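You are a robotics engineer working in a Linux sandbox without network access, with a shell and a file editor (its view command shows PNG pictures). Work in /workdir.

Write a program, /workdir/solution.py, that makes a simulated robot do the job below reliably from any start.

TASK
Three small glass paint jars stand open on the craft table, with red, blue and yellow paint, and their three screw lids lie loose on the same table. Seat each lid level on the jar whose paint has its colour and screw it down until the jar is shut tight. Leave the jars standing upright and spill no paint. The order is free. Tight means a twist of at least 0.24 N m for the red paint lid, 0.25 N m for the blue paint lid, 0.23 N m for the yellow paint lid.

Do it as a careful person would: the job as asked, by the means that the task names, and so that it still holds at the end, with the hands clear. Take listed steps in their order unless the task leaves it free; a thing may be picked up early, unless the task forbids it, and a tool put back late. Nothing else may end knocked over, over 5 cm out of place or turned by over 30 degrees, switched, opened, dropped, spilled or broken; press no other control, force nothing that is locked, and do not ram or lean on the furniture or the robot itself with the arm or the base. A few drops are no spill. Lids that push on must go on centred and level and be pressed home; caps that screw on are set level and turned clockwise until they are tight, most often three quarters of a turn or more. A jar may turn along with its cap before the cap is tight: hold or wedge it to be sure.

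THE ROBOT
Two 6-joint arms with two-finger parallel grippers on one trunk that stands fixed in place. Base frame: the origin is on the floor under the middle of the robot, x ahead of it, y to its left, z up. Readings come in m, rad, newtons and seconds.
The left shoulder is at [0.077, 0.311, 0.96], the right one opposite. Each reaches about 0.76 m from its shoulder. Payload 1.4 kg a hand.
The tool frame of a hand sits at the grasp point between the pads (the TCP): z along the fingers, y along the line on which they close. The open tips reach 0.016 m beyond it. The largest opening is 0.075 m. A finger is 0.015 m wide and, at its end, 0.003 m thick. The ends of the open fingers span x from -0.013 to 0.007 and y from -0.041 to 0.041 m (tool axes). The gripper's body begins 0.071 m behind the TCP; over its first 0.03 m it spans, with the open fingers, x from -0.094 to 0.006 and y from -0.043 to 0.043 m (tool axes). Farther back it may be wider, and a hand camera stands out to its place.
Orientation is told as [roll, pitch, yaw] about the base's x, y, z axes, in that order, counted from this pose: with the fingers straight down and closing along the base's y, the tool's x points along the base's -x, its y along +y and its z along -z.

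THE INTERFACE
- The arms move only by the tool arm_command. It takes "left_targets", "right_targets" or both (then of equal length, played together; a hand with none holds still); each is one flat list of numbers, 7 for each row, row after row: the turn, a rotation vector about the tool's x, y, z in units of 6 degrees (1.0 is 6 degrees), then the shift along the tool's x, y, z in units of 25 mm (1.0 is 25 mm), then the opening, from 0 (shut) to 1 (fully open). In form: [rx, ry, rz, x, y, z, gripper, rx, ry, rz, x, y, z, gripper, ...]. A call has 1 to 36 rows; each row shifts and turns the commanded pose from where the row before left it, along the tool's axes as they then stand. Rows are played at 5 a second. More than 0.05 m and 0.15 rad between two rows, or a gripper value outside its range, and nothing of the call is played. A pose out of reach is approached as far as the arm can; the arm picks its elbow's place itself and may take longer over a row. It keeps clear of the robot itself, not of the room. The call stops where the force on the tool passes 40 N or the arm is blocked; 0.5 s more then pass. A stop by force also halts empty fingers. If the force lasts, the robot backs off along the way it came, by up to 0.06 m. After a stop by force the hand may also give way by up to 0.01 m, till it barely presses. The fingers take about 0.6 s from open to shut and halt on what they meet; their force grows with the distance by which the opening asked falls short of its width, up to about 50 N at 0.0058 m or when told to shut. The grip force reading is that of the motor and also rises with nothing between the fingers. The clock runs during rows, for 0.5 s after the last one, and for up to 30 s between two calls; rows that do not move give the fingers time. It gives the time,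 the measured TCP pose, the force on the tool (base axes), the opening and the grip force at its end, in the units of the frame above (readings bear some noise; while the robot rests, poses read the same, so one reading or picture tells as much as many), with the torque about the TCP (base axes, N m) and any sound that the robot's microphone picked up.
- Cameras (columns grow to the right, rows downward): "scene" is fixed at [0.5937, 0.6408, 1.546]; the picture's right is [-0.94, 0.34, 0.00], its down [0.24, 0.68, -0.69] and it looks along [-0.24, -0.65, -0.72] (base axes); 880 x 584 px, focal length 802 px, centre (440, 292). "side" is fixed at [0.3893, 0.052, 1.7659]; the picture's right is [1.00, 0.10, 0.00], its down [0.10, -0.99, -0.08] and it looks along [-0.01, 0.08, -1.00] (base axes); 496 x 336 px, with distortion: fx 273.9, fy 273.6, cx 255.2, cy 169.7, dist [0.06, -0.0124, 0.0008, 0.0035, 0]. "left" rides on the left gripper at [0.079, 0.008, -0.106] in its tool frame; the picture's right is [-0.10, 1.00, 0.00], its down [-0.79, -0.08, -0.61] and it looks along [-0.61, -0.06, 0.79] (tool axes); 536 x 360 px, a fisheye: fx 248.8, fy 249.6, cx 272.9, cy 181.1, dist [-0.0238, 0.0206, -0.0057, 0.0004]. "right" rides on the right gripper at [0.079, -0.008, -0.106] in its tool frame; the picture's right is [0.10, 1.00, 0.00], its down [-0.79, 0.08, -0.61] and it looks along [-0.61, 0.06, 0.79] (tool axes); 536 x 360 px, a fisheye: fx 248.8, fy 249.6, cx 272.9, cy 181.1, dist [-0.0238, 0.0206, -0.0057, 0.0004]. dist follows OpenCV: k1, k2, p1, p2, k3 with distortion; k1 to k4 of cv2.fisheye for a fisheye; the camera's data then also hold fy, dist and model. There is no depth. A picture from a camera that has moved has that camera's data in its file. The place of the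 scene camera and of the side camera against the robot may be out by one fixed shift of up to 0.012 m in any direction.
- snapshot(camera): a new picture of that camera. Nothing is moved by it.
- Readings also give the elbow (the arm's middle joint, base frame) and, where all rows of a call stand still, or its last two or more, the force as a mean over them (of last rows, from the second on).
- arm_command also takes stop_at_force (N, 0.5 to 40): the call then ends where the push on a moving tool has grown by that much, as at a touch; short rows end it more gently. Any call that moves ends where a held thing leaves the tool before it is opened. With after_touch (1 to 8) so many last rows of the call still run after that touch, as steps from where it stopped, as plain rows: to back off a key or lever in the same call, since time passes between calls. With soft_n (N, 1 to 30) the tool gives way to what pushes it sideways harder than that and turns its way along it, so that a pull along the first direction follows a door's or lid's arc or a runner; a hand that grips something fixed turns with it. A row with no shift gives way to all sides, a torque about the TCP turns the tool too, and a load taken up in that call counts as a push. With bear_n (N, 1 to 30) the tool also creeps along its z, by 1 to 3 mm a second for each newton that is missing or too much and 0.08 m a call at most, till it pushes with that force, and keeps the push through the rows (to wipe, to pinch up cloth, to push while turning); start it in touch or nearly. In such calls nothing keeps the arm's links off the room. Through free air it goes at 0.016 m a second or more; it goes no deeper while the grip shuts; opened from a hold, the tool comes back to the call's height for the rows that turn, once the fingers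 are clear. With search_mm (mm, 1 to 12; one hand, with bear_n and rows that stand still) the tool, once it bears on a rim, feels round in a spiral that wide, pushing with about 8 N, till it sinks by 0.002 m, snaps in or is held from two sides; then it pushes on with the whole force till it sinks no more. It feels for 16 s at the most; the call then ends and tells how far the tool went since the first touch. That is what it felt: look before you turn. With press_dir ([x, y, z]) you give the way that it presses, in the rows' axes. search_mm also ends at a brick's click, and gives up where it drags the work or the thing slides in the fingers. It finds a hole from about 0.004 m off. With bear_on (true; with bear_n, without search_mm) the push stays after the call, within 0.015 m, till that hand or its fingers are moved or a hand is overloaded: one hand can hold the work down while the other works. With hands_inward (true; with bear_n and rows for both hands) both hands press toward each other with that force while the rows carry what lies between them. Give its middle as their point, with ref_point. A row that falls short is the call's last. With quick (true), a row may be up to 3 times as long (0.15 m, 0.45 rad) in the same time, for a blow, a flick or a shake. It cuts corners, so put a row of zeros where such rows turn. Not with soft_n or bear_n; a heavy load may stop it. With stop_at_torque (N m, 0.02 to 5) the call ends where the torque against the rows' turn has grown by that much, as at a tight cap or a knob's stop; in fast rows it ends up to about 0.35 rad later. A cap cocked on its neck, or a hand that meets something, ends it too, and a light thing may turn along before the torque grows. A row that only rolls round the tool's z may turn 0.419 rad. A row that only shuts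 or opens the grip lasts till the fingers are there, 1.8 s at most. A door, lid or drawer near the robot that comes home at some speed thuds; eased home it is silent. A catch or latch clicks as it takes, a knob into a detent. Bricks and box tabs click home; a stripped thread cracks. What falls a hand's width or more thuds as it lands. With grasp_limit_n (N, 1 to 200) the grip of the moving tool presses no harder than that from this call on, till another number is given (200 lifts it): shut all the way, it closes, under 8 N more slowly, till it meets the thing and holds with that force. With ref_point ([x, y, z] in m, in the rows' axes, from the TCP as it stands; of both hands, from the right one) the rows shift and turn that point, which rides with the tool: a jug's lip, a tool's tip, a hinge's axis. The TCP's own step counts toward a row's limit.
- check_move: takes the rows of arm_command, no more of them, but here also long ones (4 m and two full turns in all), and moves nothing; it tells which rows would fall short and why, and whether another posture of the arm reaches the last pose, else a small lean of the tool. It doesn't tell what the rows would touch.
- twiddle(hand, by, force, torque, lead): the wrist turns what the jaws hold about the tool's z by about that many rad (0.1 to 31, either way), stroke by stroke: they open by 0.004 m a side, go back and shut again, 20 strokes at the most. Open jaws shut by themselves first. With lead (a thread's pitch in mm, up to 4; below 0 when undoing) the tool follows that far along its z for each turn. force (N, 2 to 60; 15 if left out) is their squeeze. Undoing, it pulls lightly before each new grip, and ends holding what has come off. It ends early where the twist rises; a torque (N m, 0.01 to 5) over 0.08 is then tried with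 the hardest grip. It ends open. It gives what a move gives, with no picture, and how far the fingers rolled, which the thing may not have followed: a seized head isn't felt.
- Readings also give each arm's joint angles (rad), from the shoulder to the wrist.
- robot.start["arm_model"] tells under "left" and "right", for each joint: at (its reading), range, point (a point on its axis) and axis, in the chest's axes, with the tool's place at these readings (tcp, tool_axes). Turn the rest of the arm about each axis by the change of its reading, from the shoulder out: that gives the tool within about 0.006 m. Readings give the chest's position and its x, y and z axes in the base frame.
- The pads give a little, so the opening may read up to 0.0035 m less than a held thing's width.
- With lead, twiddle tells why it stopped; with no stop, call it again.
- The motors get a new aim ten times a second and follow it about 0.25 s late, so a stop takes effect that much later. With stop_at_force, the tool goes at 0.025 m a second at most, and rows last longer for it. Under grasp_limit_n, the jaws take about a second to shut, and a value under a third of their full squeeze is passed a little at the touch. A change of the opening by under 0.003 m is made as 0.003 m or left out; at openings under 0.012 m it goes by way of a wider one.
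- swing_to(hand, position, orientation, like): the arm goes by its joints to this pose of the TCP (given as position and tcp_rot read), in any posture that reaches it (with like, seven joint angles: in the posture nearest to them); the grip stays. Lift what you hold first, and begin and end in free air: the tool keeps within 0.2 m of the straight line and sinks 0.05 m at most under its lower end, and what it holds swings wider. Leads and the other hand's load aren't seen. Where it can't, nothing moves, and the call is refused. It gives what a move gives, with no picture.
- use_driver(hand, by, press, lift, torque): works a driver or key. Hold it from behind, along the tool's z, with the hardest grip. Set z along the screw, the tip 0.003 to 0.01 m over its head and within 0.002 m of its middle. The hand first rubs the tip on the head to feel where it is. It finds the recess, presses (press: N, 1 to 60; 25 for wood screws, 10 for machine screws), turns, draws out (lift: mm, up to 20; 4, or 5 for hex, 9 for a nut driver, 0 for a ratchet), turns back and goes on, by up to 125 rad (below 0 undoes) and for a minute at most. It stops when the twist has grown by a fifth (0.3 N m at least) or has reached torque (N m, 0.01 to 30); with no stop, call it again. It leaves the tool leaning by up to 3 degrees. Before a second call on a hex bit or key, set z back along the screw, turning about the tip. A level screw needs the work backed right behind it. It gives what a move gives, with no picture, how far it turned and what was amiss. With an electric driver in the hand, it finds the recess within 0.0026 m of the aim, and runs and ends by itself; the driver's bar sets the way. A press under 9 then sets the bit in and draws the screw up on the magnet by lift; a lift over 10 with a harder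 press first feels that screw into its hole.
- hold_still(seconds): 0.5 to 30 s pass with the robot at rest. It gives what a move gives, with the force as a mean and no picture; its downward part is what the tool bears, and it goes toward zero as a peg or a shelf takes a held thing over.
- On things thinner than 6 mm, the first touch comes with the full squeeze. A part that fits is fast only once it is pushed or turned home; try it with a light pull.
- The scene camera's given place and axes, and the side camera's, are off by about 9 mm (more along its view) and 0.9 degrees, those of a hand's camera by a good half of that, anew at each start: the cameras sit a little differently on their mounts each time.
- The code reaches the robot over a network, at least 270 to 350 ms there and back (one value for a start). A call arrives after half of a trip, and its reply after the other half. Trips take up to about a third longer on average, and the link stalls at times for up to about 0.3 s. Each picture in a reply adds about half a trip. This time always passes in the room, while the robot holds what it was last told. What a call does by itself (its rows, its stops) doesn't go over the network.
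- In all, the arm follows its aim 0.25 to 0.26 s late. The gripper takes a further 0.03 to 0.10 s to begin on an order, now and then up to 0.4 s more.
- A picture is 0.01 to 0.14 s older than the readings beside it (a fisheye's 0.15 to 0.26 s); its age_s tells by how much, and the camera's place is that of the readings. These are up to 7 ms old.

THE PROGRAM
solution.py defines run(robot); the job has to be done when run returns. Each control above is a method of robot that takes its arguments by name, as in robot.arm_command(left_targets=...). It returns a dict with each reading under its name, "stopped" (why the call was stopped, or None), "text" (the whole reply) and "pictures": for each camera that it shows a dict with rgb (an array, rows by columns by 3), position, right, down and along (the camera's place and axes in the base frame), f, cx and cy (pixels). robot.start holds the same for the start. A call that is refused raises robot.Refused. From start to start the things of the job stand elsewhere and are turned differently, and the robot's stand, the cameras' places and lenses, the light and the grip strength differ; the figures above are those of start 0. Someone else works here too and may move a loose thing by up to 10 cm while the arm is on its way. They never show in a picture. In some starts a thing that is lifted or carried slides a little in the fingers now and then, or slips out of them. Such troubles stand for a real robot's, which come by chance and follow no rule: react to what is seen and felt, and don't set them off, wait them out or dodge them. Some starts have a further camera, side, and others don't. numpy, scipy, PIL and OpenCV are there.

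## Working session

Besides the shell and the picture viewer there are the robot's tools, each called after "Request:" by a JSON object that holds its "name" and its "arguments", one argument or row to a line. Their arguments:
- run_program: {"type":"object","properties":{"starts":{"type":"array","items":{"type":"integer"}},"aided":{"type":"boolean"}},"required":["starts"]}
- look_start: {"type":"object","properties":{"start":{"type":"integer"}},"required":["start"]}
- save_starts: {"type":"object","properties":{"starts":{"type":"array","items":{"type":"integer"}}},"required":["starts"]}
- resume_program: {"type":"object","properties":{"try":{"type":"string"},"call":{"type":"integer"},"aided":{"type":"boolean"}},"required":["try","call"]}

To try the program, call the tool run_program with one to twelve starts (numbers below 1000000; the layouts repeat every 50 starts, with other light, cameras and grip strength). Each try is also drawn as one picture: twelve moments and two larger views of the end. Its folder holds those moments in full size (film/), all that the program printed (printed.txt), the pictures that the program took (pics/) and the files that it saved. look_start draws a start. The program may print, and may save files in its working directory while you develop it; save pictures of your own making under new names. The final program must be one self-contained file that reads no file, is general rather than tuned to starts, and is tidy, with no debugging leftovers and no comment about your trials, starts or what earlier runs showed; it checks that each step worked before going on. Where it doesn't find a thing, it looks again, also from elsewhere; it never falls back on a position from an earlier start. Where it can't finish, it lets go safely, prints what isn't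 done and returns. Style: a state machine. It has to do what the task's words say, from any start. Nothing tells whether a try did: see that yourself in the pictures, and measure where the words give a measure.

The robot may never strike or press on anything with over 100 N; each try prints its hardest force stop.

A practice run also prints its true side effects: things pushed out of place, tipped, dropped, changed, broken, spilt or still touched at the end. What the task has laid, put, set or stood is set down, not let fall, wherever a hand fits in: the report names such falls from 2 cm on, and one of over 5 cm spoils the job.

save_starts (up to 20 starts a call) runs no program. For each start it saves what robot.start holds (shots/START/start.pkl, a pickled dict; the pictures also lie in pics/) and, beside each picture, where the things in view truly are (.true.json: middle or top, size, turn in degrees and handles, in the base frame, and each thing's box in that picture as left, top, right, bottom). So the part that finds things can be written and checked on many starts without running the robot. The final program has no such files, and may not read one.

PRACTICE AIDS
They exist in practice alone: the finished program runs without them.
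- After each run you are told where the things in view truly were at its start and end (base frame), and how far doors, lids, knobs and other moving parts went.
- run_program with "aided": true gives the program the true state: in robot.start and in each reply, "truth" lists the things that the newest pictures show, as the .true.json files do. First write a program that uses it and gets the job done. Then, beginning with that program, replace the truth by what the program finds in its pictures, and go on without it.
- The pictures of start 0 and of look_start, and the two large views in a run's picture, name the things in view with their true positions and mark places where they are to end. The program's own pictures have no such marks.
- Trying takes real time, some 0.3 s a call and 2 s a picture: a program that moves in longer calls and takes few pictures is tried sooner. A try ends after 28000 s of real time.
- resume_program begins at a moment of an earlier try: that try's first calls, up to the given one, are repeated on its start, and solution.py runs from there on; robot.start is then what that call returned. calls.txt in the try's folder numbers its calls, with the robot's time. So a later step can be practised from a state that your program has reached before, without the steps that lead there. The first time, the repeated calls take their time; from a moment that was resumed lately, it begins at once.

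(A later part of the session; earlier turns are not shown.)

```bash
cd /workdir && cat src/c_vision.py src/d_map.py
```

```text
# ------------------------------------------------------------------------------------ the pictures

class View:
    """One picture of a hand's fisheye camera."""

    def __init__(self, picture, arm):
        self.arm, self.opening, self.rgb = arm, arm.width, picture['rgb']
        self.focal, self.centre = np.array([picture['f'], picture['fy']]), np.array([picture['cx'], picture['cy']])
        self.lens = np.r_[picture['dist'][3::-1], 1.0]
        given = Pose(np.array(picture['position']), square_up(np.array([picture[k] for k in ('right', 'down', 'along')]).T))
        if arm.given_mount is None:
            arm.given_mount = arm.mount = arm.read_pose.seeing(given)
        self.motors = arm.nearest(given.carrying(arm.given_mount.inverse()), arm.motors)[0]
        self.slopes = arm.error_slopes(self.motors)
        self.sightings = []

        rows, columns = self.rgb.shape[:2]
        flat = (np.dstack(np.meshgrid(np.arange(columns), np.arange(rows))) - self.centre) / self.focal
        radius, angles = np.linalg.norm(flat, axis=2) + 1e-9, np.linspace(0, 1.7, 500)
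        angle = np.interp(radius, angles * np.polyval(self.lens, angles ** 2), angles)
        self.rays = np.dstack([flat * (np.sin(angle) / radius)[..., None], np.cos(angle)]).astype(np.float32)

        image = self.rgb.astype(np.float32)
        high, low = image.max(2), image.min(2)
        pale = image[(low > 0.6 * np.percentile(low, 90)) & (high < 250) & (high - low < 0.25 * high)]
        if len(pale) > 100:
            cast = np.median(pale / pale.mean(1, keepdims=True), 0)
            image = np.minimum(image / cast, 255 / cast.max())
        image /= np.percentile(image.mean(2), 80)
        self.hue, self.saturation, self.value = cv2.split(cv2.cvtColor(image, cv2.COLOR_RGB2HSV))

    def forget_image(self):
        self.rgb = self.rays = self.hue = self.saturation = self.value = None

    def chain(self):
        return self.arm.chain(self.motors + self.slopes @ self.arm.error)

    @property
    def tool(self):
        return self.chain()[0]

    @property
    def camera(self):
        return self.tool.carrying(self.arm.mount)

    def pixels(self, points):
        """Where points, given in the camera's axes, lie in the picture."""
        radius = np.hypot(points[..., 0], points[..., 1]) + 1e-12
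        angle = np.arctan2(radius, points[..., 2])
        return self.centre + self.focal * points[..., :2] * (angle * np.polyval(self.lens, angle ** 2) / radius)[..., None]

    def paint(self, colour):
        """How saturated each pixel is in this colour, and which pixels have some other colour."""
        middle, width = HUES[colour]
        off = np.abs((self.hue - middle + 180) % 360 - 180)
        ours = off < width + 60 * np.maximum(0.6 - self.saturation, 0)
        return np.where(ours, self.saturation, 0), (off > width + 8) & (self.saturation > 0.35)

    def covered(self):
        """The pixels that show a gripper or nothing at all."""
        dark = cv2.erode(((self.value < 0.4) & (self.saturation < 0.35)).astype(np.uint8), np.ones((3, 3)))
        for outer, inner, _ in finger_edges(self.opening):
            corners = self.pixels(self.arm.mount.local(np.vstack([outer[::-1], inner])))
            corners = np.vstack([corners, corners[[-1, 0]] + [0, 200]])
            cv2.fillPoly(dark, [corners.round().astype(np.int32)], 1)
        return cv2.dilate(dark, np.ones((5, 5))) > 0

    def outline(self, camera, foot, radius, height):
        """The pixels of an upright cylinder."""
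        angles = np.linspace(0, 2 * np.pi, 24)
        ring = foot + radius * np.c_[np.cos(angles), np.sin(angles), 0 * angles]
        points = camera.local(np.vstack([ring, ring + height * UP]))
        mask = np.zeros(self.hue.shape, np.uint8)
        if points[:, 2].min() > 0:
            cv2.fillConvexPoly(mask, cv2.convexHull(self.pixels(points).round().astype(np.int32)), 1)
        return mask > 0


def finger_edges(opening):
    """For each finger, the outer edge, inner edge and tip that its camera sees, in tool axes."""
    z, x = np.linspace(0.013, -0.044, 20), np.linspace(0.003, -0.047, 16)
    thickness = np.interp(z, [-0.044, -0.032, -0.018, -0.006, 0.004, 0.016], [0.02, 0.0151, 0.009, 0.0058, 0.0044, 0.0017])
    knots = [-0.047, -0.034, -0.021, -0.011, 0.003]
    recess = np.interp(x, knots, [0.003, 0.0021, 0.0012, 0.0007, 0])
    depth = np.interp(x, knots, [-0.024, -0.01, 0.004, 0.014, 0.016])
    return [(np.c_[0.007 + 0 * z, side * (opening / 2 + thickness), z], np.c_[x, side * (opening / 2 + recess), depth],
             np.tile([0.0052, side * (opening / 2 + 0.0009), 0.016], (4, 1))) for side in (-1, 1)]


def find_mount(views):
    """The camera's true pose in the tool, from where the fingers lie in pairs of pictures."""
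    given, outlines = views[0].arm.given_mount, []
    for pair in zip(views[::2], views[1::2]):
        grey = np.maximum(*(view.rgb.max(2) for view in pair)).astype(np.float32)
        level = 0.6 * np.percentile(grey[100:300, 100:-100], 75) + 0.4 * np.percentile(grey[200:-20, 150:-150], 15)
        dark = (cv2.resize(grey, None, fx=2, fy=2) < level).astype(np.uint8)
        away = cv2.distanceTransform(1 - dark, cv2.DIST_L2, 5) - cv2.distanceTransform(dark, cv2.DIST_L2, 5) + dark - 0.5
        outlines.append((away / 2, np.vstack([edge for finger in finger_edges(pair[0].opening) for edge in finger])))

    def mount(z):
        return Pose(given.p + 0.005 * z[:3], turn(0.006 * z[3:6]) @ given.R)

    def misses(z):
        spots = [(away, views[0].pixels(mount(z).local(edges))) for away, edges in outlines]
        return np.concatenate([map_coordinates(away, 2 * px[:, ::-1].T + 0.5, order=1, mode='nearest') - 0.3 * (1 + z[6])
                               for away, px in spots] + [0.7 * z] * 2)

    fits = []
    for along in (-2, 0, 2):
        z = np.r_[along * given.R[:, 2], np.zeros(4)]
        for loss, scale in (('soft_l1', 5), ('cauchy', 2), ('cauchy', 1)):
            fit = least_squares(misses, z, loss=loss, f_scale=scale, max_nfev=25)
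            z = fit.x
        fits.append(fit)
    return mount(min(fits, key=lambda fit: fit.cost).x)


def draw(kind, eye, rays, blur):
    """How much paint colour each ray should see on a thing, and how far that can be relied on.

    Eye and rays are in the thing's own axes, which start in the middle of its foot. A 'jar' is open,
    a 'capped' one has its lid on. What shows through a jar's wall depends on its label and on the light.
    """
    x, y, z = rays.T
    level = np.hypot(x, y) + 1e-6
    across = (eye[1] * x - eye[0] * y) / level
    upward = eye[2] * level - z * (eye[0] * x + eye[1] * y) / level
    soft = blur * length(eye - MIDDLE[kind] * UP)

    def outside(radius, low, high):
        rise, squashed = upward - np.clip(upward, low * level, high * level), radius * np.maximum(np.abs(z), 0.03)
        size = np.hypot(across / radius, rise / squashed) + 1e-9
        return (size - 1) * size / (np.hypot(across / radius ** 2, rise / squashed ** 2) + 1e-9) / soft

    if kind == 'lid':
        return expit(-outside(0.0215, 0, LID_HEIGHT)), np.ones(len(rays))
    ring = outside(0.0203, 0.054, 0.054)
    solid = 1 - expit(outside(0.0232, 0.037, 0.040)) * (1 - expit(0.0014 / soft - ring) + expit(-0.0014 / soft - ring))
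    wall = expit(-outside(0.027, 0, 0.046))
    if kind == 'capped':
        lid = expit(-outside(0.0215, LID_SEATED - LID_HEIGHT / 2 - 0.001, LID_SEATED + LID_HEIGHT / 2 - 0.001))
        solid += (1 - solid) * lid
    bulge = 0.027 * np.sqrt(np.maximum(1 - (across / 0.027) ** 2, 0))
    wall *= expit((0.046 * level + z * bulge - upward) / soft)
    return solid + (1 - solid) * 0.5 * expit(-outside(0.023, 0.008, 0.038)), 1 - 0.9 * wall


MIDDLE = {'lid': LID_HEIGHT / 2, 'jar': 0.046, 'capped': 0.062}     # height of the point that a fit pins down
Sighting = namedtuple('Sighting', 'point spread misfit shown size')


def match(view, colour, kind, guess, hidden, blurs=(0.011, 0.005, 0.0025)):
    """Fits a thing's drawing to the picture, starting from the guessed pose of its foot.

    Gives its middle and that point's covariance in the camera's axes, the share of the drawing that
    does not agree, the share that is in view, and its size against the size expected at the guess.
    """
    saturation, foreign = view.paint(colour)
    usable = ~hidden & ~foreign
    guess = view.camera.seeing(guess)
    middle = start = guess.point(MIDDLE[kind] * UP)
    span, sight = (0.032 if kind == 'lid' else 0.048), unit(start)

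    def drawing(at, rays, blur):
        return draw(kind, MIDDLE[kind] * UP - at @ guess.R, rays, blur)

    for blur in blurs:
        near = view.rays @ unit(middle).astype(np.float32) > np.cos(min(span / length(middle) + 2 * blur, 1))
        stride = 1 + int(near.sum() * blur / 15)
        rays, seen = view.rays[near & usable][::stride] @ guess.R, saturation[near & usable][::stride]
        if (seen > 0.3).sum() < 15:
            return None
        full = np.percentile(seen[seen > 0.3], 70)
        none = np.clip(np.percentile(seen, 25) + 0.05, 0.12 * full, 0.4 * full)
        seen = np.clip((seen - none) / (0.8 * full - none), 0, 1)
        hold = np.outer(sight, sight) / ((0.004 if blur > 0.01 else 0.04) * length(start)) ** 2
        for _ in range(8):
            drawn, trust = drawing(middle, rays, blur)
            slope = np.array([drawing(middle + 1e-4 * axis, rays, blur)[0] - drawn for axis in np.eye(3)]).T / 1e-4
            weight = 2 * stride * trust ** 2 / np.maximum(1, np.abs(drawn - seen) / 0.3)
            firmness = slope.T @ (slope * weight[:, None]) + hold + np.eye(3) / 0.02 ** 2
            step = np.linalg.solve(firmness, slope.T @ (weight * (seen - drawn)) + hold @ (start - middle))
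            middle = middle + step * min(1, 0.008 / (length(step) + 1e-9))
            if length(step) < 0.1 * blur * length(middle):
                break
    drawn, trust = drawing(middle, rays, blur)
    close = np.minimum(5 * drawing(middle, rays, 0.012)[0], 1)
    misfit = (trust * close * np.abs(drawn - seen)).sum() / (drawn.sum() + 1)
    grid = np.linspace(-1.2 * span, 1.2 * span, 25)
    sideways = unit(np.cross(middle, [0, 1, 0]))
    probes = middle + (grid[:, None, None] * sideways + grid[:, None] * np.cross(unit(middle), sideways)).reshape(-1, 3)
    share = np.prod(drawing(middle, probes / np.linalg.norm(probes, axis=1)[:, None] @ guess.R, blur), axis=0)
    open_ = map_coordinates(usable.astype(np.float32), view.pixels(probes)[:, ::-1].T, order=0)
    return Sighting(middle, np.linalg.inv(firmness), misfit, share @ open_ / share.sum(), length(start) / length(middle))


# ----------------------------------------------------------------------------------------- the map

class Thing:
    """A jar or a lid. Its site is the x and y of its axis and the height of its middle over the table."""

    def __init__(self, colour, kind):
        self.colour, self.kind = colour, kind
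        self.site = None                # None while its place is unknown
        self.seen = None                # its foot, as the newest picture showed it
        self.sighting = None            # None if the newest picture did not show it
        self.on_table = True

    def __str__(self):
        return f'the {self.colour} {"lid" if self.kind == "lid" else "jar"}'

    @property
    def radius(self):
        return LID_RADIUS if self.kind == 'lid' else JAR_RADIUS

    @property
    def height(self):
        return {'lid': LID_HEIGHT, 'jar': JAR_HEIGHT, 'capped': LID_SEATED + LID_HEIGHT / 2}[self.kind]

    def expect_at(self, place):
        """Starts a new site, so that older pictures no longer speak for its place."""
        self.site = Site(np.r_[place[:2], MIDDLE[self.kind]])


class Site:
    def __init__(self, place):
        self.place, self.first = place, place.copy()


class Map:
    """The table and the things on it, adjusted together with the arms' errors to all pictures so far."""

    TABLE_HEIGHT, TABLE_SPREAD = 0.76, 0.005        # where the search for the table's top begins
    WORK_DEPTH = 0.37                               # things are looked for so far from the near edge
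    PLAY = np.radians([0.12, 0.06, 0.06, 0.12, 0.2, 0.2])       # of each joint, from picture to picture

    def __init__(self, arms):
        self.arms, self.views = arms, []
        self.top, self.edge = self.TABLE_HEIGHT, None
        self.jars = {colour: Thing(colour, 'jar') for colour in HUES}
        self.lids = {colour: Thing(colour, 'lid') for colour in HUES}

    @property
    def things(self):
        return [thing for thing in (*self.jars.values(), *self.lids.values()) if thing.on_table]

    def foot(self, thing):
        return np.r_[thing.site.place[:2], self.top]

    def find_edge(self, views):
        """The x of the table's near edge: the last strong step from dim to white that runs along y."""
        xs, ys, found = np.arange(0.2, 0.5, 0.001), np.arange(-0.2, 0.21, 0.01), []
        for view in views:
            camera = view.camera
            points = np.dstack([*np.meshgrid(xs, ys + camera.p[1]), np.full((len(ys), len(xs)), self.top)])
            spots = view.pixels(camera.local(points))[..., ::-1].transpose(2, 0, 1)
            white = map_coordinates(np.where(view.covered(), np.nan, view.value * (1 - view.saturation)), spots,
                                    order=1, cval=np.nan)
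            rise = white[:, 6:] - white[:, :-6]
            known = np.isfinite(rise).sum(0) > len(ys) / 3
            steps = np.zeros(rise.shape[1])
            steps[known] = np.nanmedian(rise[:, known], 0)
            peaks = [i for i in range(3, len(steps) - 3)
                     if steps[i] == steps[i - 3:i + 4].max() and steps[i] > max(0.08, 0.45 * steps.max())]
            if peaks:
                found.append(xs[peaks[-1] + 3])
        if not found:
            raise Trouble("the table's edge is not in view")
        self.edge = float(np.median(found))

    def hidden_from(self, view, thing):
        """The pixels that tell nothing about this thing: grippers, things in front, things of its colour."""
        camera, hidden = view.camera, view.covered()
        for other in self.things:
            if other is not thing and other.site:
                in_front = thing.site and length(self.foot(other) - camera.p) < length(self.foot(thing) - camera.p)
                if other.colour == thing.colour or in_front:
                    hidden |= view.outline(camera, self.foot(other), other.radius + 0.002, other.height)
        held = view.arm.held
        if held and held is not thing:
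            hidden |= view.outline(camera, view.tool.point([0, 0, 0.011]) - 0.012 * UP, 0.027, 0.024)
        return hidden

    def on_plane(self, camera, point, height):
        """Where the ray through a point in the camera's axes comes to this height over the table."""
        ray = camera.R @ unit(point)
        return camera.p + ray * (self.top + height - camera.p[2]) / min(ray[2], -0.02)

    def plausible(self, view, thing, sighting, shown):
        if not sighting or sighting.shown < shown or sighting.misfit > (0.16 if thing.kind == 'lid' else 0.22):
            return False
        camera = view.camera
        if (camera.R @ unit(sighting.point))[2] > -0.25:
            return abs(sighting.size - 1) < 0.12
        place = self.on_plane(camera, sighting.point, MIDDLE[thing.kind])
        return abs(length(place - camera.p) / length(sighting.point) - 1) < 0.12

    def search(self, view, thing, hidden):
        """The best sighting of the thing anywhere on the near part of the table, or None."""
        camera = view.camera
        blobs = cv2.morphologyEx((view.paint(thing.colour)[0] > 0.33) & ~hidden * np.uint8(1), cv2.MORPH_CLOSE, np.ones((3, 3)))
        depth = cv2.GaussianBlur(cv2.distanceTransform(blobs, cv2.DIST_L2, 5), (0, 0), 1.5)
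        best = None
        for _ in range(12):
            row, column = np.unravel_index(depth.argmax(), depth.shape)
            if depth[row, column] < 3:
                break
            cv2.circle(depth, (int(column), int(row)), int(1.6 * depth[row, column]) + 3, 0, -1)
            place = self.on_plane(camera, view.rays[row, column], MIDDLE[thing.kind])
            if not (self.edge - 0.02 < place[0] < self.edge + self.WORK_DEPTH and abs(place[1]) < 0.45):
                continue
            sighting = match(view, thing.colour, thing.kind, Pose(np.r_[place[:2], self.top], np.eye(3)), hidden)
            if self.plausible(view, thing, sighting, 0.65):
                doubt = sighting.misfit + abs(sighting.size - 1) + 0.1 * (1 - sighting.shown)
                if not best or doubt < best[0]:
                    best = doubt, sighting

    def in_view(self, view, thing, hidden):
        """The pixels of the thing's upper part if it stood on its site; None unless they are in plain view."""
        camera = view.camera
        foot = self.foot(thing) + (MIDDLE[thing.kind] - 0.007) * UP
        inside = view.outline(camera, foot, 0.017, 0.007)
        cut = inside[[0, -1]].any() or inside[:, [0, -1]].any()
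        return inside if inside.any() and not cut and hidden[inside].mean() < 0.25 and length(foot - camera.p) < 0.5 else None

    def is_gone(self, view, thing, hidden):
        """Whether the picture shows that the thing's colour does not fill its site."""
        inside = self.in_view(view, thing, hidden)
        return inside is not None and (view.paint(thing.colour)[0][inside & ~hidden] > 0.3).mean() < 0.4

    def take_in(self, view):
        """Finds each thing in the picture, at its site or elsewhere, and adjusts the map."""
        for thing in self.things:
            hidden, sighting = self.hidden_from(view, thing), None
            if thing.site:
                sighting = match(view, thing.colour, thing.kind, Pose(self.foot(thing), np.eye(3)), hidden)
                if not self.plausible(view, thing, sighting, 0.5):
                    sighting = None
            if not sighting and (not thing.site or self.is_gone(view, thing, hidden)):
                sighting = self.search(view, thing, hidden)
                place = sighting and self.on_plane(view.camera, sighting.point, MIDDLE[thing.kind])
                if sighting and not (thing.site and length(place[:2] - thing.site.place[:2]) < 0.035):
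                    thing.expect_at(place)
            thing.sighting = sighting
            if sighting:
                view.sightings.append((thing.site, sighting))
        self.views.append(view)
        self.adjust()
        camera = view.camera
        for thing in self.things:
            if thing.sighting:
                ray, middle = camera.R @ unit(thing.sighting.point), thing.site.place + self.top * UP
                spot = camera.p + ray * (ray @ (middle - camera.p))
                if length(spot - middle) > 0.003 + 0.008 * length(spot - camera.p) and ray[2] < -0.25:
                    spot, old = self.on_plane(camera, thing.sighting.point, MIDDLE[thing.kind]), thing.site
                    thing.expect_at(spot)
                    view.sightings = [(thing.site if site is old else site, s) for site, s in view.sightings]
                thing.seen = spot - thing.site.place[2] * UP

    def adjust(self):
        """Bundle adjustment of both arms' errors, the table's height and all sites to the bearings seen."""
        views = [view for view in self.views if view.sightings]
        sites = list(dict.fromkeys(site for view in views for site, _ in view.sightings))
        usual = np.concatenate([Arm.USUAL_ERROR] * 2 + [[self.TABLE_HEIGHT]] + [site.first for site in sites])
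        spread = np.concatenate([Arm.ERROR_SPREAD] * 2 + [[self.TABLE_SPREAD]] + [[0.05, 0.05, 0.0007]] * len(sites))
        for tolerance in (20, 6, 3, 2):
            state = np.concatenate([arm.error for arm in self.arms] + [[self.top]] + [site.place for site in sites])
            firmness, pull = np.diag(spread ** -2.0), (usual - state) / spread ** 2
            for view in views:
                tool, pivots, axes = view.chain()
                camera, first = tool.carrying(view.arm.mount), 9 * self.arms.index(view.arm)
                count = 2 * len(view.sightings)
                slope, by_joint = np.zeros((count, len(state))), np.zeros((count, 6))
                miss, noise = np.zeros(count), np.zeros((count, count))
                for i, (site, sighting) in enumerate(view.sightings):
                    rows, column = slice(2 * i, 2 * i + 2), 19 + 3 * sites.index(site)
                    middle, ray = site.place + self.top * UP, unit(sighting.point)
                    sideways = unit(np.cross(ray, [0, 1, 0]))
                    across = np.array([sideways, np.cross(ray, sideways)])
                    plane, distance = across @ camera.R.T, length(middle - camera.p)
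                    miss[rows] = plane @ (camera.p - middle)
                    by_joint[rows] = -plane @ np.cross(axes, middle - pivots).T
                    slope[rows, column:column + 3], slope[rows, 18] = plane, plane[:, 2]
                    noise[rows, rows] = across @ sighting.spread @ across.T + np.eye(2) * (0.0003 ** 2 + (0.0015 * distance) ** 2)
                    noise[rows, rows] *= 1 + (length(miss[rows]) / (0.0005 + 0.002 * distance) / tolerance) ** 4
                slope[:, first:first + 9] = by_joint @ view.slopes
                weighted = np.linalg.solve(noise + by_joint * self.PLAY ** 2 @ by_joint.T, slope).T
                firmness += weighted @ slope
                pull += weighted @ miss
            state += np.linalg.solve(firmness, pull)
            self.arms[0].error, self.arms[1].error, self.top = state[:9], state[9:18], state[18]
            for site, place in zip(sites, state[19:].reshape(-1, 3)):
                site.place = place
```

```bash
cd /workdir && cat t1.py t2.py common.py lib1.py e8.py e9.py e10.py e11.py model0.py; ls runs
```

```text
import sys,pickle,time
exec(''.join(open(f'src/{f}.py').read() for f in ('a_head','b_arm','c_vision','d_map')))
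from common import load
np.set_printoptions(precision=1,suppress=True,linewidth=200)
class RB: pass
for s in map(int,sys.argv[1:]):
    L=pickle.load(open(f'runs/013_start{s}/log.pkl','rb')); rb=RB(); rb.start=L[0][1]; th=load(s)[1]
    arms=[Arm(rb,'right'),Arm(rb,'left')]; M=Map(arms); VS={a:[] for a in arms}
    for t,r in L:
        if t!='snap': last=r; continue
        a=arms['left' in r['pictures']]; a.read(last); VS[a].append(View(r['pictures'][a.name],a))
    for a in arms:
        t=time.time(); a.mount=find_mount(VS[a][:4]); print(a.name,'mount',(a.mount.p-a.given_mount.p)*1e3,np.degrees(turn_vector(a.mount.R@a.given_mount.R.T)),time.time()-t)
    M.find_edge([VS[a][i] for a in arms for i in (0,9,10)]); print('edge',M.edge,th['blue paint lid']['centre'][0]-0.14)
    for a in arms:
        for i,v in enumerate(VS[a]):
            t=time.time(); old=[x.site for x in M.things]; M.take_in(v); o=f'{s}{a.name[0]}{i:2d} top {M.top*1e3:.1f} '
            for x,os_ in zip(M.things,old):
                if x.sighting:
                    tr=np.r_[th[f'{x.colour} paint {x.kind}']['centre'][:2],0.76]; g=x.sighting
                    o+=f"|{x.colour[0]}{x.kind[0]}{'*' if x.site is not os_ else ''} {((x.seen-tr)*1e3).round().astype(int)} {g.misfit:.2f} {g.shown:.1f} {g.size:.2f}"
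            print(o,f'{time.time()-t:.1f}')
    for a in arms: print(np.degrees(a.error))
    for a in arms:
        for i in (0,9,10):
            M.find_edge([VS[a][i]]); print(round(M.edge,3),end=' ')
    print()
import sys,pickle,time
exec(''.join(open(f'src/{f}.py').read() for f in ('a_head','b_arm','c_vision','d_map')))
from common import load
from vis0 import sheet
np.set_printoptions(precision=2,suppress=True,linewidth=200)
class RB: pass
def overlay(v,x,g,hidden,text):
    sat,foreign=v.paint(x.colour); near=v.rays@unit(g.point)>np.cos(0.055/length(g.point)); R=v.camera.R.T
    dr,tr=draw(x.kind,MIDDLE[x.kind]*UP-g.point@R,v.rays[near]@R,0.0025); a=sat[near]; a=np.clip((a/np.percentile(a[a>0.3],70)-0.12)/0.68,0,1)
    o=np.full(v.rgb.shape,128,np.uint8); k=(tr*(~hidden&~foreign)[near])[:,None]*0.8+0.2; o[near]=np.stack([dr,a,a],1)*255*k+(1-k)*128
    ys,xs=np.nonzero(near); sl=(slice(ys.min(),ys.max()+1),slice(xs.min(),xs.max()+1))
    im=cv2.resize(np.hstack([v.rgb[sl][:,:,::-1],o[sl]]),(320,160),interpolation=cv2.INTER_CUBIC); cv2.putText(im,text,(2,12),0,0.42,(255,0,255),1); return im
if __name__=='__main__':
  ims=[]; ST={'jar':[],'lid':[]}
  for s in map(int,sys.argv[1:]):
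    L=pickle.load(open(f'runs/013_start{s}/log.pkl','rb')); rb=RB(); rb.start=L[0][1]; th=load(s)[1]
    arms=[Arm(rb,'right'),Arm(rb,'left')]; M=Map(arms); VS={a:[] for a in arms}
    for t,r in L:
        if t!='snap': last=r; continue
        a=arms['left' in r['pictures']]; a.read(last); VS[a].append(View(r['pictures'][a.name],a))
    for a in arms: a.mount=find_mount(VS[a][:4])
    M.find_edge([VS[a][i] for a in arms for i in (0,9,10)]); new=0
    for a in arms:
        for i,v in enumerate(VS[a]):
            old=[x.site for x in M.things]; M.take_in(v)
            for x,o in zip(M.things,old):
                if o and o is not x.site: print('new site',s,a.name,i,x,(x.site.place-o.place)*1e3)
    print(s,'top',round(M.top,4),'edge',round(M.edge,3),round(th['blue paint lid']['centre'][0]-0.14,3),[((M.foot(x)-th[f'{x.colour} paint {x.kind}']['centre'])[:2]*1e3).round().astype(int).tolist() for x in M.things])
    for v in M.views:
        for x in M.things:
            hid=M.hidden_from(v,x)
            if M.in_view(v,x,hid) is not None:
                g=match(v,x.colour,x.kind,Pose(M.foot(x),np.eye(3)),hid)
                if not g: print('none'); continue
                mid=v.camera.local(x.site.place+M.top*UP); off=length(np.cross(mid,unit(g.point)))*1e3; ST[x.kind].append((g.misfit,abs(g.size-1),off,off/length(mid)/4))
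                if not M.plausible(v,x,g,0.5) or off>3: ims.append(overlay(v,x,g,hid,f'{s} m{g.misfit:.2f} v{g.shown:.1f} s{g.size:.2f} off{off:.1f} D{length(mid):.2f}'))
  for k in ST: print(k,len(ST[k]),np.percentile(ST[k],[50,90,99],axis=0).T.tolist().__repr__() and np.percentile(ST[k],[50,90,99],axis=0).T.ravel())
  print(len(ims)); sheet(ims[::max(1,len(ims)//30)][:30],5,'v/a.png')
import json,pickle,glob
import numpy as np
def load(s):
    d=pickle.load(open(f'/workdir/shots/{s}/start.pkl','rb'))
    th={}
    for f in sorted(glob.glob(f'/workdir/shots/{s}/pics/*.true.json')):
        for t in json.load(open(f))['things']:
            if 'size' in t or t['name'] not in th: th[t['name']]=t
    return d,th
import numpy as np, pickle
from scipy.spatial.transform import Rotation as Rot
np.set_printoptions(precision=4,suppress=True,linewidth=170)
R0=np.diag([-1.,1.,-1.]); UP=np.array([0,0,1.])
def rv(v): return Rot.from_rotvec(v).as_matrix()
def lg(R): return Rot.from_matrix(R).as_rotvec()
def rpy2R(r): return Rot.from_euler('xyz',r).as_matrix()@R0
def toolR(az,tilt): return rv([0,0,np.radians(az)])@rv([0,-np.radians(tilt),0])@R0
LOG=[]
B=np.array([3.5,13,9.5,6,6.3,4.8])*1e-3
def truth(r,name):
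    for t in r.get('truth',[]):
        if t['name']==name: return t
def extra(r):
    return ' | '.join(l for l in r['text'].split('\n') if not l.startswith(('time_s','left_','right_','chest','right joints','left joints')))
def snap(robot,cam,*names):
    r=robot.snapshot(camera=cam); LOG.append(('snap',r))
    s=''
    for n in names:
        t=truth(r,n)
        if t: s+=f"   {n[-3:]} {t['centre']} yaw {t['yaw']} tilt {t['tilt']} {t['foot_top_z']}"
    if s: print('   TRUE',s)
    return r
def dump(): pickle.dump(LOG,open('log.pkl','wb'))
class H:
    def __init__(s,robot,hand,model=None):
        s.rb=robot; s.h=hand; m=(model or robot.start['arm_model'])[hand]; i=s.idx=[0,1,3,4,5,6]
        s.at=np.array(m['at'])[i]; s.rng=np.array(m['range'])[i]; s.pt=np.array(m['point'])[i]+[0,0,0.96]
        s.ax=np.array(m['axis'])[i]; s.ax/=np.linalg.norm(s.ax,axis=1)[:,None]
        s.tcp=np.array(m['tcp'])+[0,0,0.96]; u,_,v=np.linalg.svd(np.array(m['tool_axes']).T); s.Rt=u@v
        s.e=np.zeros(6); s.take(robot.start); s.g=min(1,s.w/0.075)
    def fk(s,q,full=False):
        R=np.eye(3); t=np.zeros(3); P=[];A=[]
        for i in range(6):
            P.append(R@s.pt[i]+t); A.append(R@s.ax[i]); Ri=rv(s.ax[i]*(q[i]-s.at[i]))
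            t=t+R@(s.pt[i]-Ri@s.pt[i]); R=R@Ri
        return (R@s.tcp+t,R@s.Rt)+((np.array(P),np.array(A)) if full else ())
    def ik(s,p,R,q):
        q=q.copy()
        for _ in range(60):
            p1,R1,P,A=s.fk(q,True); e=np.r_[p-p1,0.2*lg(R@R1.T)]
            if np.linalg.norm(e)<1e-5: break
            J=np.vstack([np.cross(A,p1-P).T,0.2*A.T]); dq=J.T@np.linalg.solve(J@J.T+1e-4*np.eye(6),e)
            q=np.clip(q+dq*min(1,0.4/np.abs(dq).max()),s.rng[:,0],s.rng[:,1])
        return q,np.linalg.norm(e)
    def take(s,r,tag=''):
        h=s.h
        if h+'_position' not in r: r=s.rb.hold_still(seconds=0.5)
        s.p=np.array(r[h+'_position']); s.R=rpy2R(r[h+'_tcp_rot']); s.w=r[h+'_grip_width']
        s.F=np.array(r[h+'_force']); s.T=np.array(r[h+'_torque']); s.q=s.ik(s.p,s.R,np.array(r[h+'_joint angles'])[s.idx])[0]
        LOG.append((tag,r))
        if tag: print(f"{tag:8s} t={r['time_s']:.1f} {h[0]} p={s.p} rpy={np.degrees(r[h+'_tcp_rot']).round(1)} w={s.w:.4f} gf={r[h+'_grip_force']} F={s.F} T={s.T}",(r['stopped'] or '')[:90])
        return r
    def follow(s,poses,tag='',contact=False,grips=None,**kw):
        q0=s.q.copy(); q=q0.copy(); ref=q0.copy(); e=np.clip(s.e,-B,B); cp,cR=s.fk(q0+s.e); rows=[]
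        for k,(p,R) in enumerate(poses):
            q,err=s.ik(p,R,q)
            if err>2e-3: print('   IK short',err)
            mv=np.abs(q-ref)>1.2e-3; e=np.where(mv,B*np.sign(q-ref),e); ref=np.where(mv,q,ref)
            p,R=s.fk(q+e)
            rows+=list(lg(cR.T@R)/np.radians(6))+list(cR.T@(p-cp)/0.025)+[s.g if grips is None else grips[k]]; cp,cR=p,R
        if grips is not None: s.g=grips[-1]
        r=s.take(s.rb.arm_command(**{s.h+'_targets':[float(x) for x in rows]},**kw),tag)
        est=q+e-s.q
        s.e=est if contact else np.where(np.abs(s.q-q0)>2e-3,np.sign(e)*B,np.clip(est,-B,B))
        return r
    def line(s,p,R,step=0.02,rot=0.1,start=None,piv=None):
        p0,Ra=start or (s.p,s.R); w=lg(R@Ra.T); p=np.array(p,float); piv=np.zeros(3) if piv is None else piv
        n=max(1,int(np.ceil(max(np.linalg.norm(p-p0)/step,np.linalg.norm(w)/rot))))
        a,b=p0+Ra@piv,p+R@piv
        return [(a+(b-a)*i/n-rv(w*i/n)@Ra@piv,rv(w*i/n)@Ra) for i in range(1,n+1)]
    def go(s,p,R,tag='go',step=0.02,rot=0.1,piv=None,**kw):
        P=s.line(p,R,step,rot,piv=piv)
        for i in range(0,len(P),36): r=s.follow(P[i:i+36],tag,**kw)
        return r
    def raw(s,rows,tag='',**kw): return s.take(s.rb.arm_command(**{s.h+'_targets':[float(x) for x in rows]},**kw),tag)
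    def still(s,n=2,tag='still',**kw): return s.raw([0,0,0,0,0,0,s.g]*n,tag,**kw)
    def grip(s,g,tag='grip',**kw):
        s.g=g; return s.still(1,tag,**kw)
def run(robot):
    h=H(robot,'right'); k=H(robot,'left'); L,J='yellow paint lid','yellow paint jar'
    lid=np.array(truth(robot.start,L)['centre']); jar=np.array(truth(robot.start,J)['centre']); jar[2]=0.76
    R=toolR(0,5)
    h.go(jar+[0,0,0.11],R,''); h.go(jar+[0,0,0.045],R,'',step=0.01); h.grip(0)
    h.go(h.p+[0,0,0.008],R,'',step=0.004); W=np.array([0.375,-0.18,0.76])
    h.go(W+[0,0,0.053],R,'',step=0.005); snap(robot,'right',J); h.go(W+[0,0,0.044],R,'set',step=0.003); h.grip(1,'')
    h.go(W+[0,0,0.12],R,''); jar=np.array(truth(snap(robot,'right',J),J)['centre'])
    h.go(lid+[0,0,0.10],R,''); h.go(lid+[0,0,0.025],R,'')
    h.go(lid+[0,0,0.011],R,'',step=0.005)
    h.grip(0,''); h.go(h.p+[0,0,0.10],R,'')
    r=snap(robot,'right',L)
    off=h.R.T@(np.array(truth(r,L)['centre'])-h.p); print('off',off)
    b=np.radians(18); Rb=rv([0,-b,0])@R
    low=off+R.T@np.array([-0.0205,0,-0.0075])
    edge=np.r_[jar[:2],0.828]+[-0.020,0,0]
    h.go(edge+[-0.007,0,0.02]-Rb@low,Rb,'')
    r=snap(robot,'right',L); d=np.array(truth(r,L)['centre'])-(h.p+h.R@off); print('d',d); edge=edge-d
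    h.go(edge+[-0.007,0,-0.004]-Rb@low,Rb,'',step=0.008)
    h.go(edge+[0.0015,0,-0.004]-Rb@low,Rb,'',step=0.003)
    h.go(edge+[0.001,0,-0.004]-R@low,R,'',rot=0.04,piv=low)
    h.go(edge+[0,0,-0.011]-R@low,R,'down',step=0.004,contact=True); snap(robot,'right',L,J)
    h.grip(0.8,''); h.go(h.p+[0,0,0.05],R,''); r=snap(robot,'right',L,J); jar=np.array(truth(r,J)['centre']); jar[2]=0.76
    h.go([0.36,-0.36,0.95],R,'')
    Rh=toolR(-38,82); p=jar+[0,0,0.018]-Rh@[-0.002,0,0.009]
    k.go([0.36,0.15,1.0],toolR(-20,40),'hold',step=0.03); k.go(p+[0,0,0.12],Rh,'hold'); snap(robot,'left')
    k.go(p+[0,0,0.07],Rh,'hold'); snap(robot,'left')
    k.go(p,Rh,'hold',step=0.008); snap(robot,'left',L,J); k.grip(0); snap(robot,'scene',L,J)
    Rs=toolR(-38,-10); 
    h.go(jar+[0.03,-0.03,0.16],Rs,'screw'); snap(robot,'right',L,J)
    h.go(jar+[0,0,0.11],Rs,'screw'); r=snap(robot,'right',L,J)
    h.grip(0.68)
    h.go(jar+[0,0,0.069]-Rs@[0,0,0.009],Rs,'screw',step=0.008); r=snap(robot,'right',L,J); snap(robot,'scene'); snap(robot,'left')
    for sg in (1,-1):
        r=robot.check_move(right_targets=[float(x) for x in list(sg*Rs.T@UP*1.0)+[0,0,0,h.g]]*10); print(r['text'])
    dump()
def run(robot):
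    h=H(robot,'right',MODEL); k=H(robot,'left',MODEL); L,J='yellow paint lid','yellow paint jar'
    k.g=0
    jar=np.array([0.381,-0.181,0.76]); az=-38; A=25
    def pose(a,z=0.069):
        R=toolR(az+a,-10); return jar+[0,0,z]-R@[0,0,0.009],R
    def arc(a0,a1,z,st=5):
        n=int(np.ceil(abs(a1-a0)/st)); return [pose(a0+(a1-a0)*i/n,z) for i in range(1,n+1)]
    def oth(r): print('        left F',r['left_force'],'T',r['left_torque'],'rpy',np.degrees(r['left_tcp_rot']).round(1),r['left_position'])
    a=0; z=0.069
    for i in range(8):
        r=h.follow(arc(a,A,z),'back'); oth(r)
        h.grip(0,''); 
        r=h.follow(arc(A,-A,z-0.0005),'turn',contact=True); oth(r); a=-A
        snap(robot,'right',L,J)
        if i in (0,5): snap(robot,'scene')
        h.grip(0.72,''); z=max(0.066,z-0.0005)
    dump()
def run(robot):
    Hs={n:H(robot,n) for n in ('right','left')}
    Hs['left'].go([0.25,0.42,1.02],toolR(0,0),'',step=0.04); Hs['right'].go([0.25,-0.42,1.02],toolR(0,0),'',step=0.04)
    for n,s in (('right',-1),('left',1)):
        h=Hs[n]; h.g=0.3
        for x,y,z,az,t in [(0.30,0.10,1.0,0,0),(0.36,0.2,0.97,-25,0),(0.40,0.18,0.92,0,5),(0.40,0.18,0.865,0,5),(0.40,0.18,0.865,0,23),(0.42,0.05,0.90,-20,5),(0.50,0.15,0.90,-10,20),(0.50,0.0,0.92,-30,25),
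                           (0.45,0.10,0.92,-70,0),(0.38,0.15,0.90,0,-10),(0.38,0.15,0.90,38,-10),(0.38,0.15,0.90,63,-10),(0.33,0.1,0.95,0,25),(0.35,-0.10,0.98,-38,45),(0.37,-0.13,0.92,-38,65),(0.37,-0.13,0.88,-38,80)]:
            h.go([x,s*y,z],toolR(s*az,t),'',step=0.03); h.still(1,''); r=snap(robot,n)
        h.go([0.37,-s*0.13,1.0],toolR(-s*38,60),'',step=0.03); h.go([0.25,s*0.42,1.02],toolR(0,0),'',step=0.04)
    LOG.insert(0,('start',robot.start)); dump()
def run(robot):
    h=H(robot,'right',MODEL); k=H(robot,'left',MODEL); L,J='yellow paint lid','yellow paint jar'
    k.g=0; h.g=0.72
    up=lambda a:[float(x) for x in a]
    def turn(deg,n,tag,**kw):
        ax=h.R.T@UP; r=h.raw((list(-ax*deg/6/n)+[0,0,0,h.g])*n,'',ref_point=[0,0,0.009],**kw)
        print(tag,'yaw',np.degrees(r['right_tcp_rot'][2]).round(1),'w',r['right_grip_width'],r['right_grip_force'],'Tz',r['right_torque'][2],r['left_torque'][2],extra(r)[:150])
    for f,steps in ((10,[10,4,4,4,4,4,4,4]),(16,[3,3,3,3,3]),(24,[3,3,3,3,3]),(200,[3]*10)):
        h.grip(0,'',grasp_limit_n=f); tot=0
        for d in steps:
            turn(d,2,f'f{f}'); tot+=d
            if f==10: snap(robot,'right',L,J)
        snap(robot,'right',L,J)
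        h.grip(0.72,''); turn(-tot,8,'back'); snap(robot,'right',L,J)
    dump()
MODEL= {'left': {'at': [-0.57229, 0.09198, 0.0, 1.63415, 1.40604, 1.58162, -0.56828], 'range': [[-2.58309, 3.01942], [-1.53589, 2.05949], [0.0, 0.0], [0.03491, 3.05433], [-1.53589, 1.53589], [0.03491, 3.10669], [-2.05949, 2.05949]], 'point': [[0.06, 0.3, -0.0409], [0.0768, 0.3108, 0.0], [0.0768, 0.3108, 0.0], [0.0972, 0.3239, 0.2629], [0.3085, 0.46, 0.2843], [0.3423, 0.4818, 0.2106], [0.3092, 0.461, 0.175]], 'axis': [[0.0, 0.0, -1.0], [-0.5415, 0.8407, 0.0], [0.0, 0.0, 0.0], [-0.5415, 0.8407, 0.0], [-0.5415, 0.8407, 0.0], [0.8407, 0.5415, 0.0095], [-0.0022, -0.0142, 0.9999]], 'slides': [False, False, False, False, False, False, False], 'tcp': [0.2655, 0.4626, 0.0439], 'tool_axes': [[-1.0, -0.004, -0.0022], [-0.0041, 0.9999, 0.0142], [0.0022, 0.0142, -0.9999]]}, 'right': {'at': [0.69063, 0.13265, 0.0, 1.54095, 1.46643, 1.56242, 0.68609], 'range': [[-2.58309, 3.01942], [-1.53589, 2.05949], [0.0, 0.0], [0.03491, 3.05433], [-1.53589, 1.53589], [0.03491, 3.10669], [-2.05949, 2.05949]], 'point': [[0.06, -0.3, -0.0409], [0.0754, -0.2872, 0.0], [0.0754, -0.2872, 0.0], [0.1023, -0.265, 0.2617], [0.2949, -0.1058, 0.2962], [0.3255, -0.0806, 0.2223], [0.2949, -0.1055, 0.1869]], 'axis': [[0.0, 0.0, 1.0], [-0.6371, 0.7708, 0.0], [0.0, 0.0, 0.0], [-0.6371, 0.7708, 0.0], [-0.6371, 0.7708, 0.0], [-0.7708, -0.6371, -0.0017], [-0.004, 0.0076, -1.0]], 'slides': [False, False, False, False, False, False, False], 'tcp': [0.2503, -0.1047, 0.0561], 'tool_axes': [[-1.0, -0.0047, 0.004], [-0.0047, 1.0, 0.0076], [-0.004, 0.0076, -1.0]]}}
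003_start0
004_start0
005_start0
006_start0
006_start1
006_start2
007_start0
008_start0
009_start0
010_start0
011_start0
012_start0
013_start1
013_start2
013_start3
013_start4
013_start5
013_start6
014_start0
```

```bash
cd /workdir && cat e5.py e6.py e7.py e4.py; ls runs/014_start0 runs/014_start0/pics | head -50; cat runs/014_start0/calls.txt | head -20
```

```text
def run(robot):
    h=H(robot,'right'); L,J='yellow paint lid','yellow paint jar'
    lid=np.array(truth(robot.start,L)['centre']); jar=np.array(truth(robot.start,J)['centre'])
    R=toolR(0,5)
    h.go(lid+[0,0,0.10],R); h.go(lid+[0,0,0.025],R)
    h.go(lid+[0,0,0.011],R,step=0.005); h.go(lid+[0,0,0.011],R)
    h.grip(0); snap(robot,'right',L)
    h.go(h.p+[0,0,0.10],R,'lift')
    r=snap(robot,'right',L)
    off=h.R.T@(np.array(truth(r,L)['centre'])-h.p); print('off',off)
    b=np.radians(18); Rb=rv([0,-b,0])@R
    low=off+R.T@np.array([-0.0205,0,-0.0075])
    edge=np.r_[jar[:2],0.828]+[-0.020,0,0]
    h.go(edge+[-0.007,0,0.02]-Rb@low,Rb)
    r=snap(robot,'right',L); d=np.array(truth(r,L)['centre'])-(h.p+h.R@off); print('d',d); edge=edge-d
    h.go(edge+[-0.007,0,-0.004]-Rb@low,Rb,'dip',step=0.008); snap(robot,'right',L,J); snap(robot,'scene')
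    h.go(edge+[0.0015,0,-0.004]-Rb@low,Rb,'hook',step=0.003); snap(robot,'right',L,J)
    h.go(edge+[0.001,0,-0.004]-R@low,R,'level',rot=0.04,piv=low); snap(robot,'right',L,J); snap(robot,'scene')
    tgt=edge+[0,0,-0.022]-R@low
    h.go(tgt,R,'down',step=0.004,contact=True); snap(robot,'right',L,J); snap(robot,'scene')
    c=tgt+R@off
    for i in range(1,5):
        Rn=rv([0,0,-np.radians(20*i)])@R
        h.follow(h.line(c-Rn@off,Rn,rot=0.08,start=(tgt,Ro if i>1 else R),piv=off),'turn',contact=True); tgt,Ro=c-Rn@off,Rn
        snap(robot,'right',L,J)
    dump()
def run(robot):
    h=H(robot,'right',MODEL); h.g=0; L,J='yellow paint lid','yellow paint jar'
    h.e=h.ik(h.p-[0,0,0.0125],h.R,h.q)[0]-h.q
    R=toolR(0,5); off=np.array([0.0021,0.0021,0.0113]); c=h.p+h.R@off
    def pose(a,dz): 
        Rn=rv([0,0,-np.radians(a)])@R; return c+[0,0,dz]-Rn@off,Rn
    a0=0
    for k,dz in enumerate((-0.02,-0.02,-0.02,-0.02,-0.02,-0.04,-0.06)):
        h.follow([pose(a0,dz*i/4) for i in range(1,5)],'',contact=True)
        for a1 in (0,60):
            if a1>a0:
                h.follow([pose(a,dz) for a in np.linspace(a0,a1,21)[1:]],'turn',contact=True); a0=a1
                snap(robot,'right',L,J)
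        zc=(h.p+h.R@off)[2]
        h.follow([pose(a0,(dz*(4-i)+(zc-c[2])*i)/4) for i in range(1,5)],'unload'); h.grip(0.72,'')
        c[2]=zc
        h.follow([pose(a,0) for a in np.linspace(60,-60,21)[1:]],''); a0=-60
        r=snap(robot,'right',L,J); c[:2]=truth(r,L)['centre'][:2]; c[1]-=0.001
        h.follow([pose(a0,0)],''); h.grip(0,'')
    snap(robot,'scene')
    dump()
def run(robot):
    h=H(robot,'left'); cam=robot.start['pictures']['scene']; out=[]
    c=np.array([0.56,0.24,0.98]); v=c-cam['position']; v/=np.linalg.norm(v)
    def frame(axis,sign,zhint):
        z=np.array(zhint,float); z-=v*(z@v); z/=np.linalg.norm(z)
        if axis=='y': y=sign*v; x=np.cross(y,z)
        else: x=sign*v; y=np.cross(z,x)
        return np.array([x,y,z]).T
    h.grip(0.68)
    for axis,sign,zh in (('y',-1,[1,0,-0.3]),('x',1,[1,0,-0.3])):
        R=frame(axis,sign,zh); p=c+0.07*R[:,2]
        print(h.ik(p,R,h.q))
        h.go(p,R,rot=0.08); h.go(p,R)
        r=snap(robot,'scene'); out.append((h.p,h.R,r['pictures']['scene']))
    pickle.dump(out,open('sil.pkl','wb'))
def run(robot):
    import io,contextlib
    rng=np.random.default_rng(1); D=[]
    for hand,c in (('right',[0.42,-0.15,0.93]),('left',[0.5,0.15,0.93])):
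        h=H(robot,hand); cp,cR=h.p.copy(),h.R.copy()
        def send(poses,tag):
            nonlocal cp,cR
            rows=[]
            for p,R in poses:
                rows+=list(lg(cR.T@R)/np.radians(6))+list(cR.T@(p-cp)/0.025)+[1.0]; cp,cR=p,R
            with contextlib.redirect_stdout(io.StringIO()): h.cmd(rows,tag)
            D.append((hand,tag,cp.copy(),cR.copy(),h.p.copy(),h.R.copy(),h.q.copy(),h.F.copy(),h.T.copy()))
        def line(p,R,n):
            w=lg(R@cR.T); return [(cp+(p-cp)*(i+1)/n,rv(w*(i+1)/n)@cR) for i in range(n)]
        send([(cp,cR)],'zero')
        p0,Rb=cp.copy(),cR.copy()
        c=np.array(c); R=toolR(0,15)
        send(line(c,R,16),'far')
        for i in range(24):
            k=[0.003,0.01,0.03][i%3]
            send(line(c+rng.normal(size=3)*k,rv(rng.normal(size=3)*k*2)@R,4),'rand')
        for i in range(8):
            send(line(c+rng.normal(size=3)*0.02,rv(rng.normal(size=3)*0.04)@R,4),'rand')
            d=rng.normal(size=3); d=np.array([1,1,1.])*[(1,1,1),(1,-1,1),(-1,1,1),(-1,-1,1)][i%4]/1.7
            P=line(c,R,3)
            for j,a in enumerate((0.010,-0.008,0.006,-0.0045,0.003,-0.002,0.001,0)):
                P+=[(c+a*d,rv(a*2*d[::-1])@R)]*(1+i//4)
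            send(P,'dither')
        send(line(p0,Rb,16),'far')
    pickle.dump((D,robot.start['arm_model']),open('D.pkl','wb'))
runs/014_start0:
calls.txt
film
film.png
log.pkl
pics
printed.txt
solution.py

runs/014_start0/pics:
095_right.json
095_right.png
097_right.json
097_right.png
100_right.json
100_right.png
102_right.json
102_right.png
104_right.json
104_right.png
106_right.json
106_right.png
109_right.json
109_right.png
111_right.json
111_right.png
112_right.json
112_right.png
116_right.json
116_right.png
124_right.json
124_right.png
127_right.json
127_right.png
135_right.json
135_right.png
139_right.json
139_right.png
152_right.json
152_right.png
156_right.json
156_right.png
1 3.0 s arm_command
2 5.2 s arm_command
3 7.0 s arm_command
4 8.5 s arm_command
5 11.0 s arm_command
6 11.4 s snapshot
7 13.3 s arm_command
8 14.6 s arm_command
9 16.3 s arm_command
10 16.6 s snapshot
11 19.0 s arm_command
12 20.8 s arm_command
13 22.2 s arm_command
14 24.0 s arm_command
15 25.9 s arm_command
16 26.3 s snapshot
17 29.0 s arm_command
18 29.4 s snapshot
19 31.2 s arm_command
20 32.9 s arm_command
```

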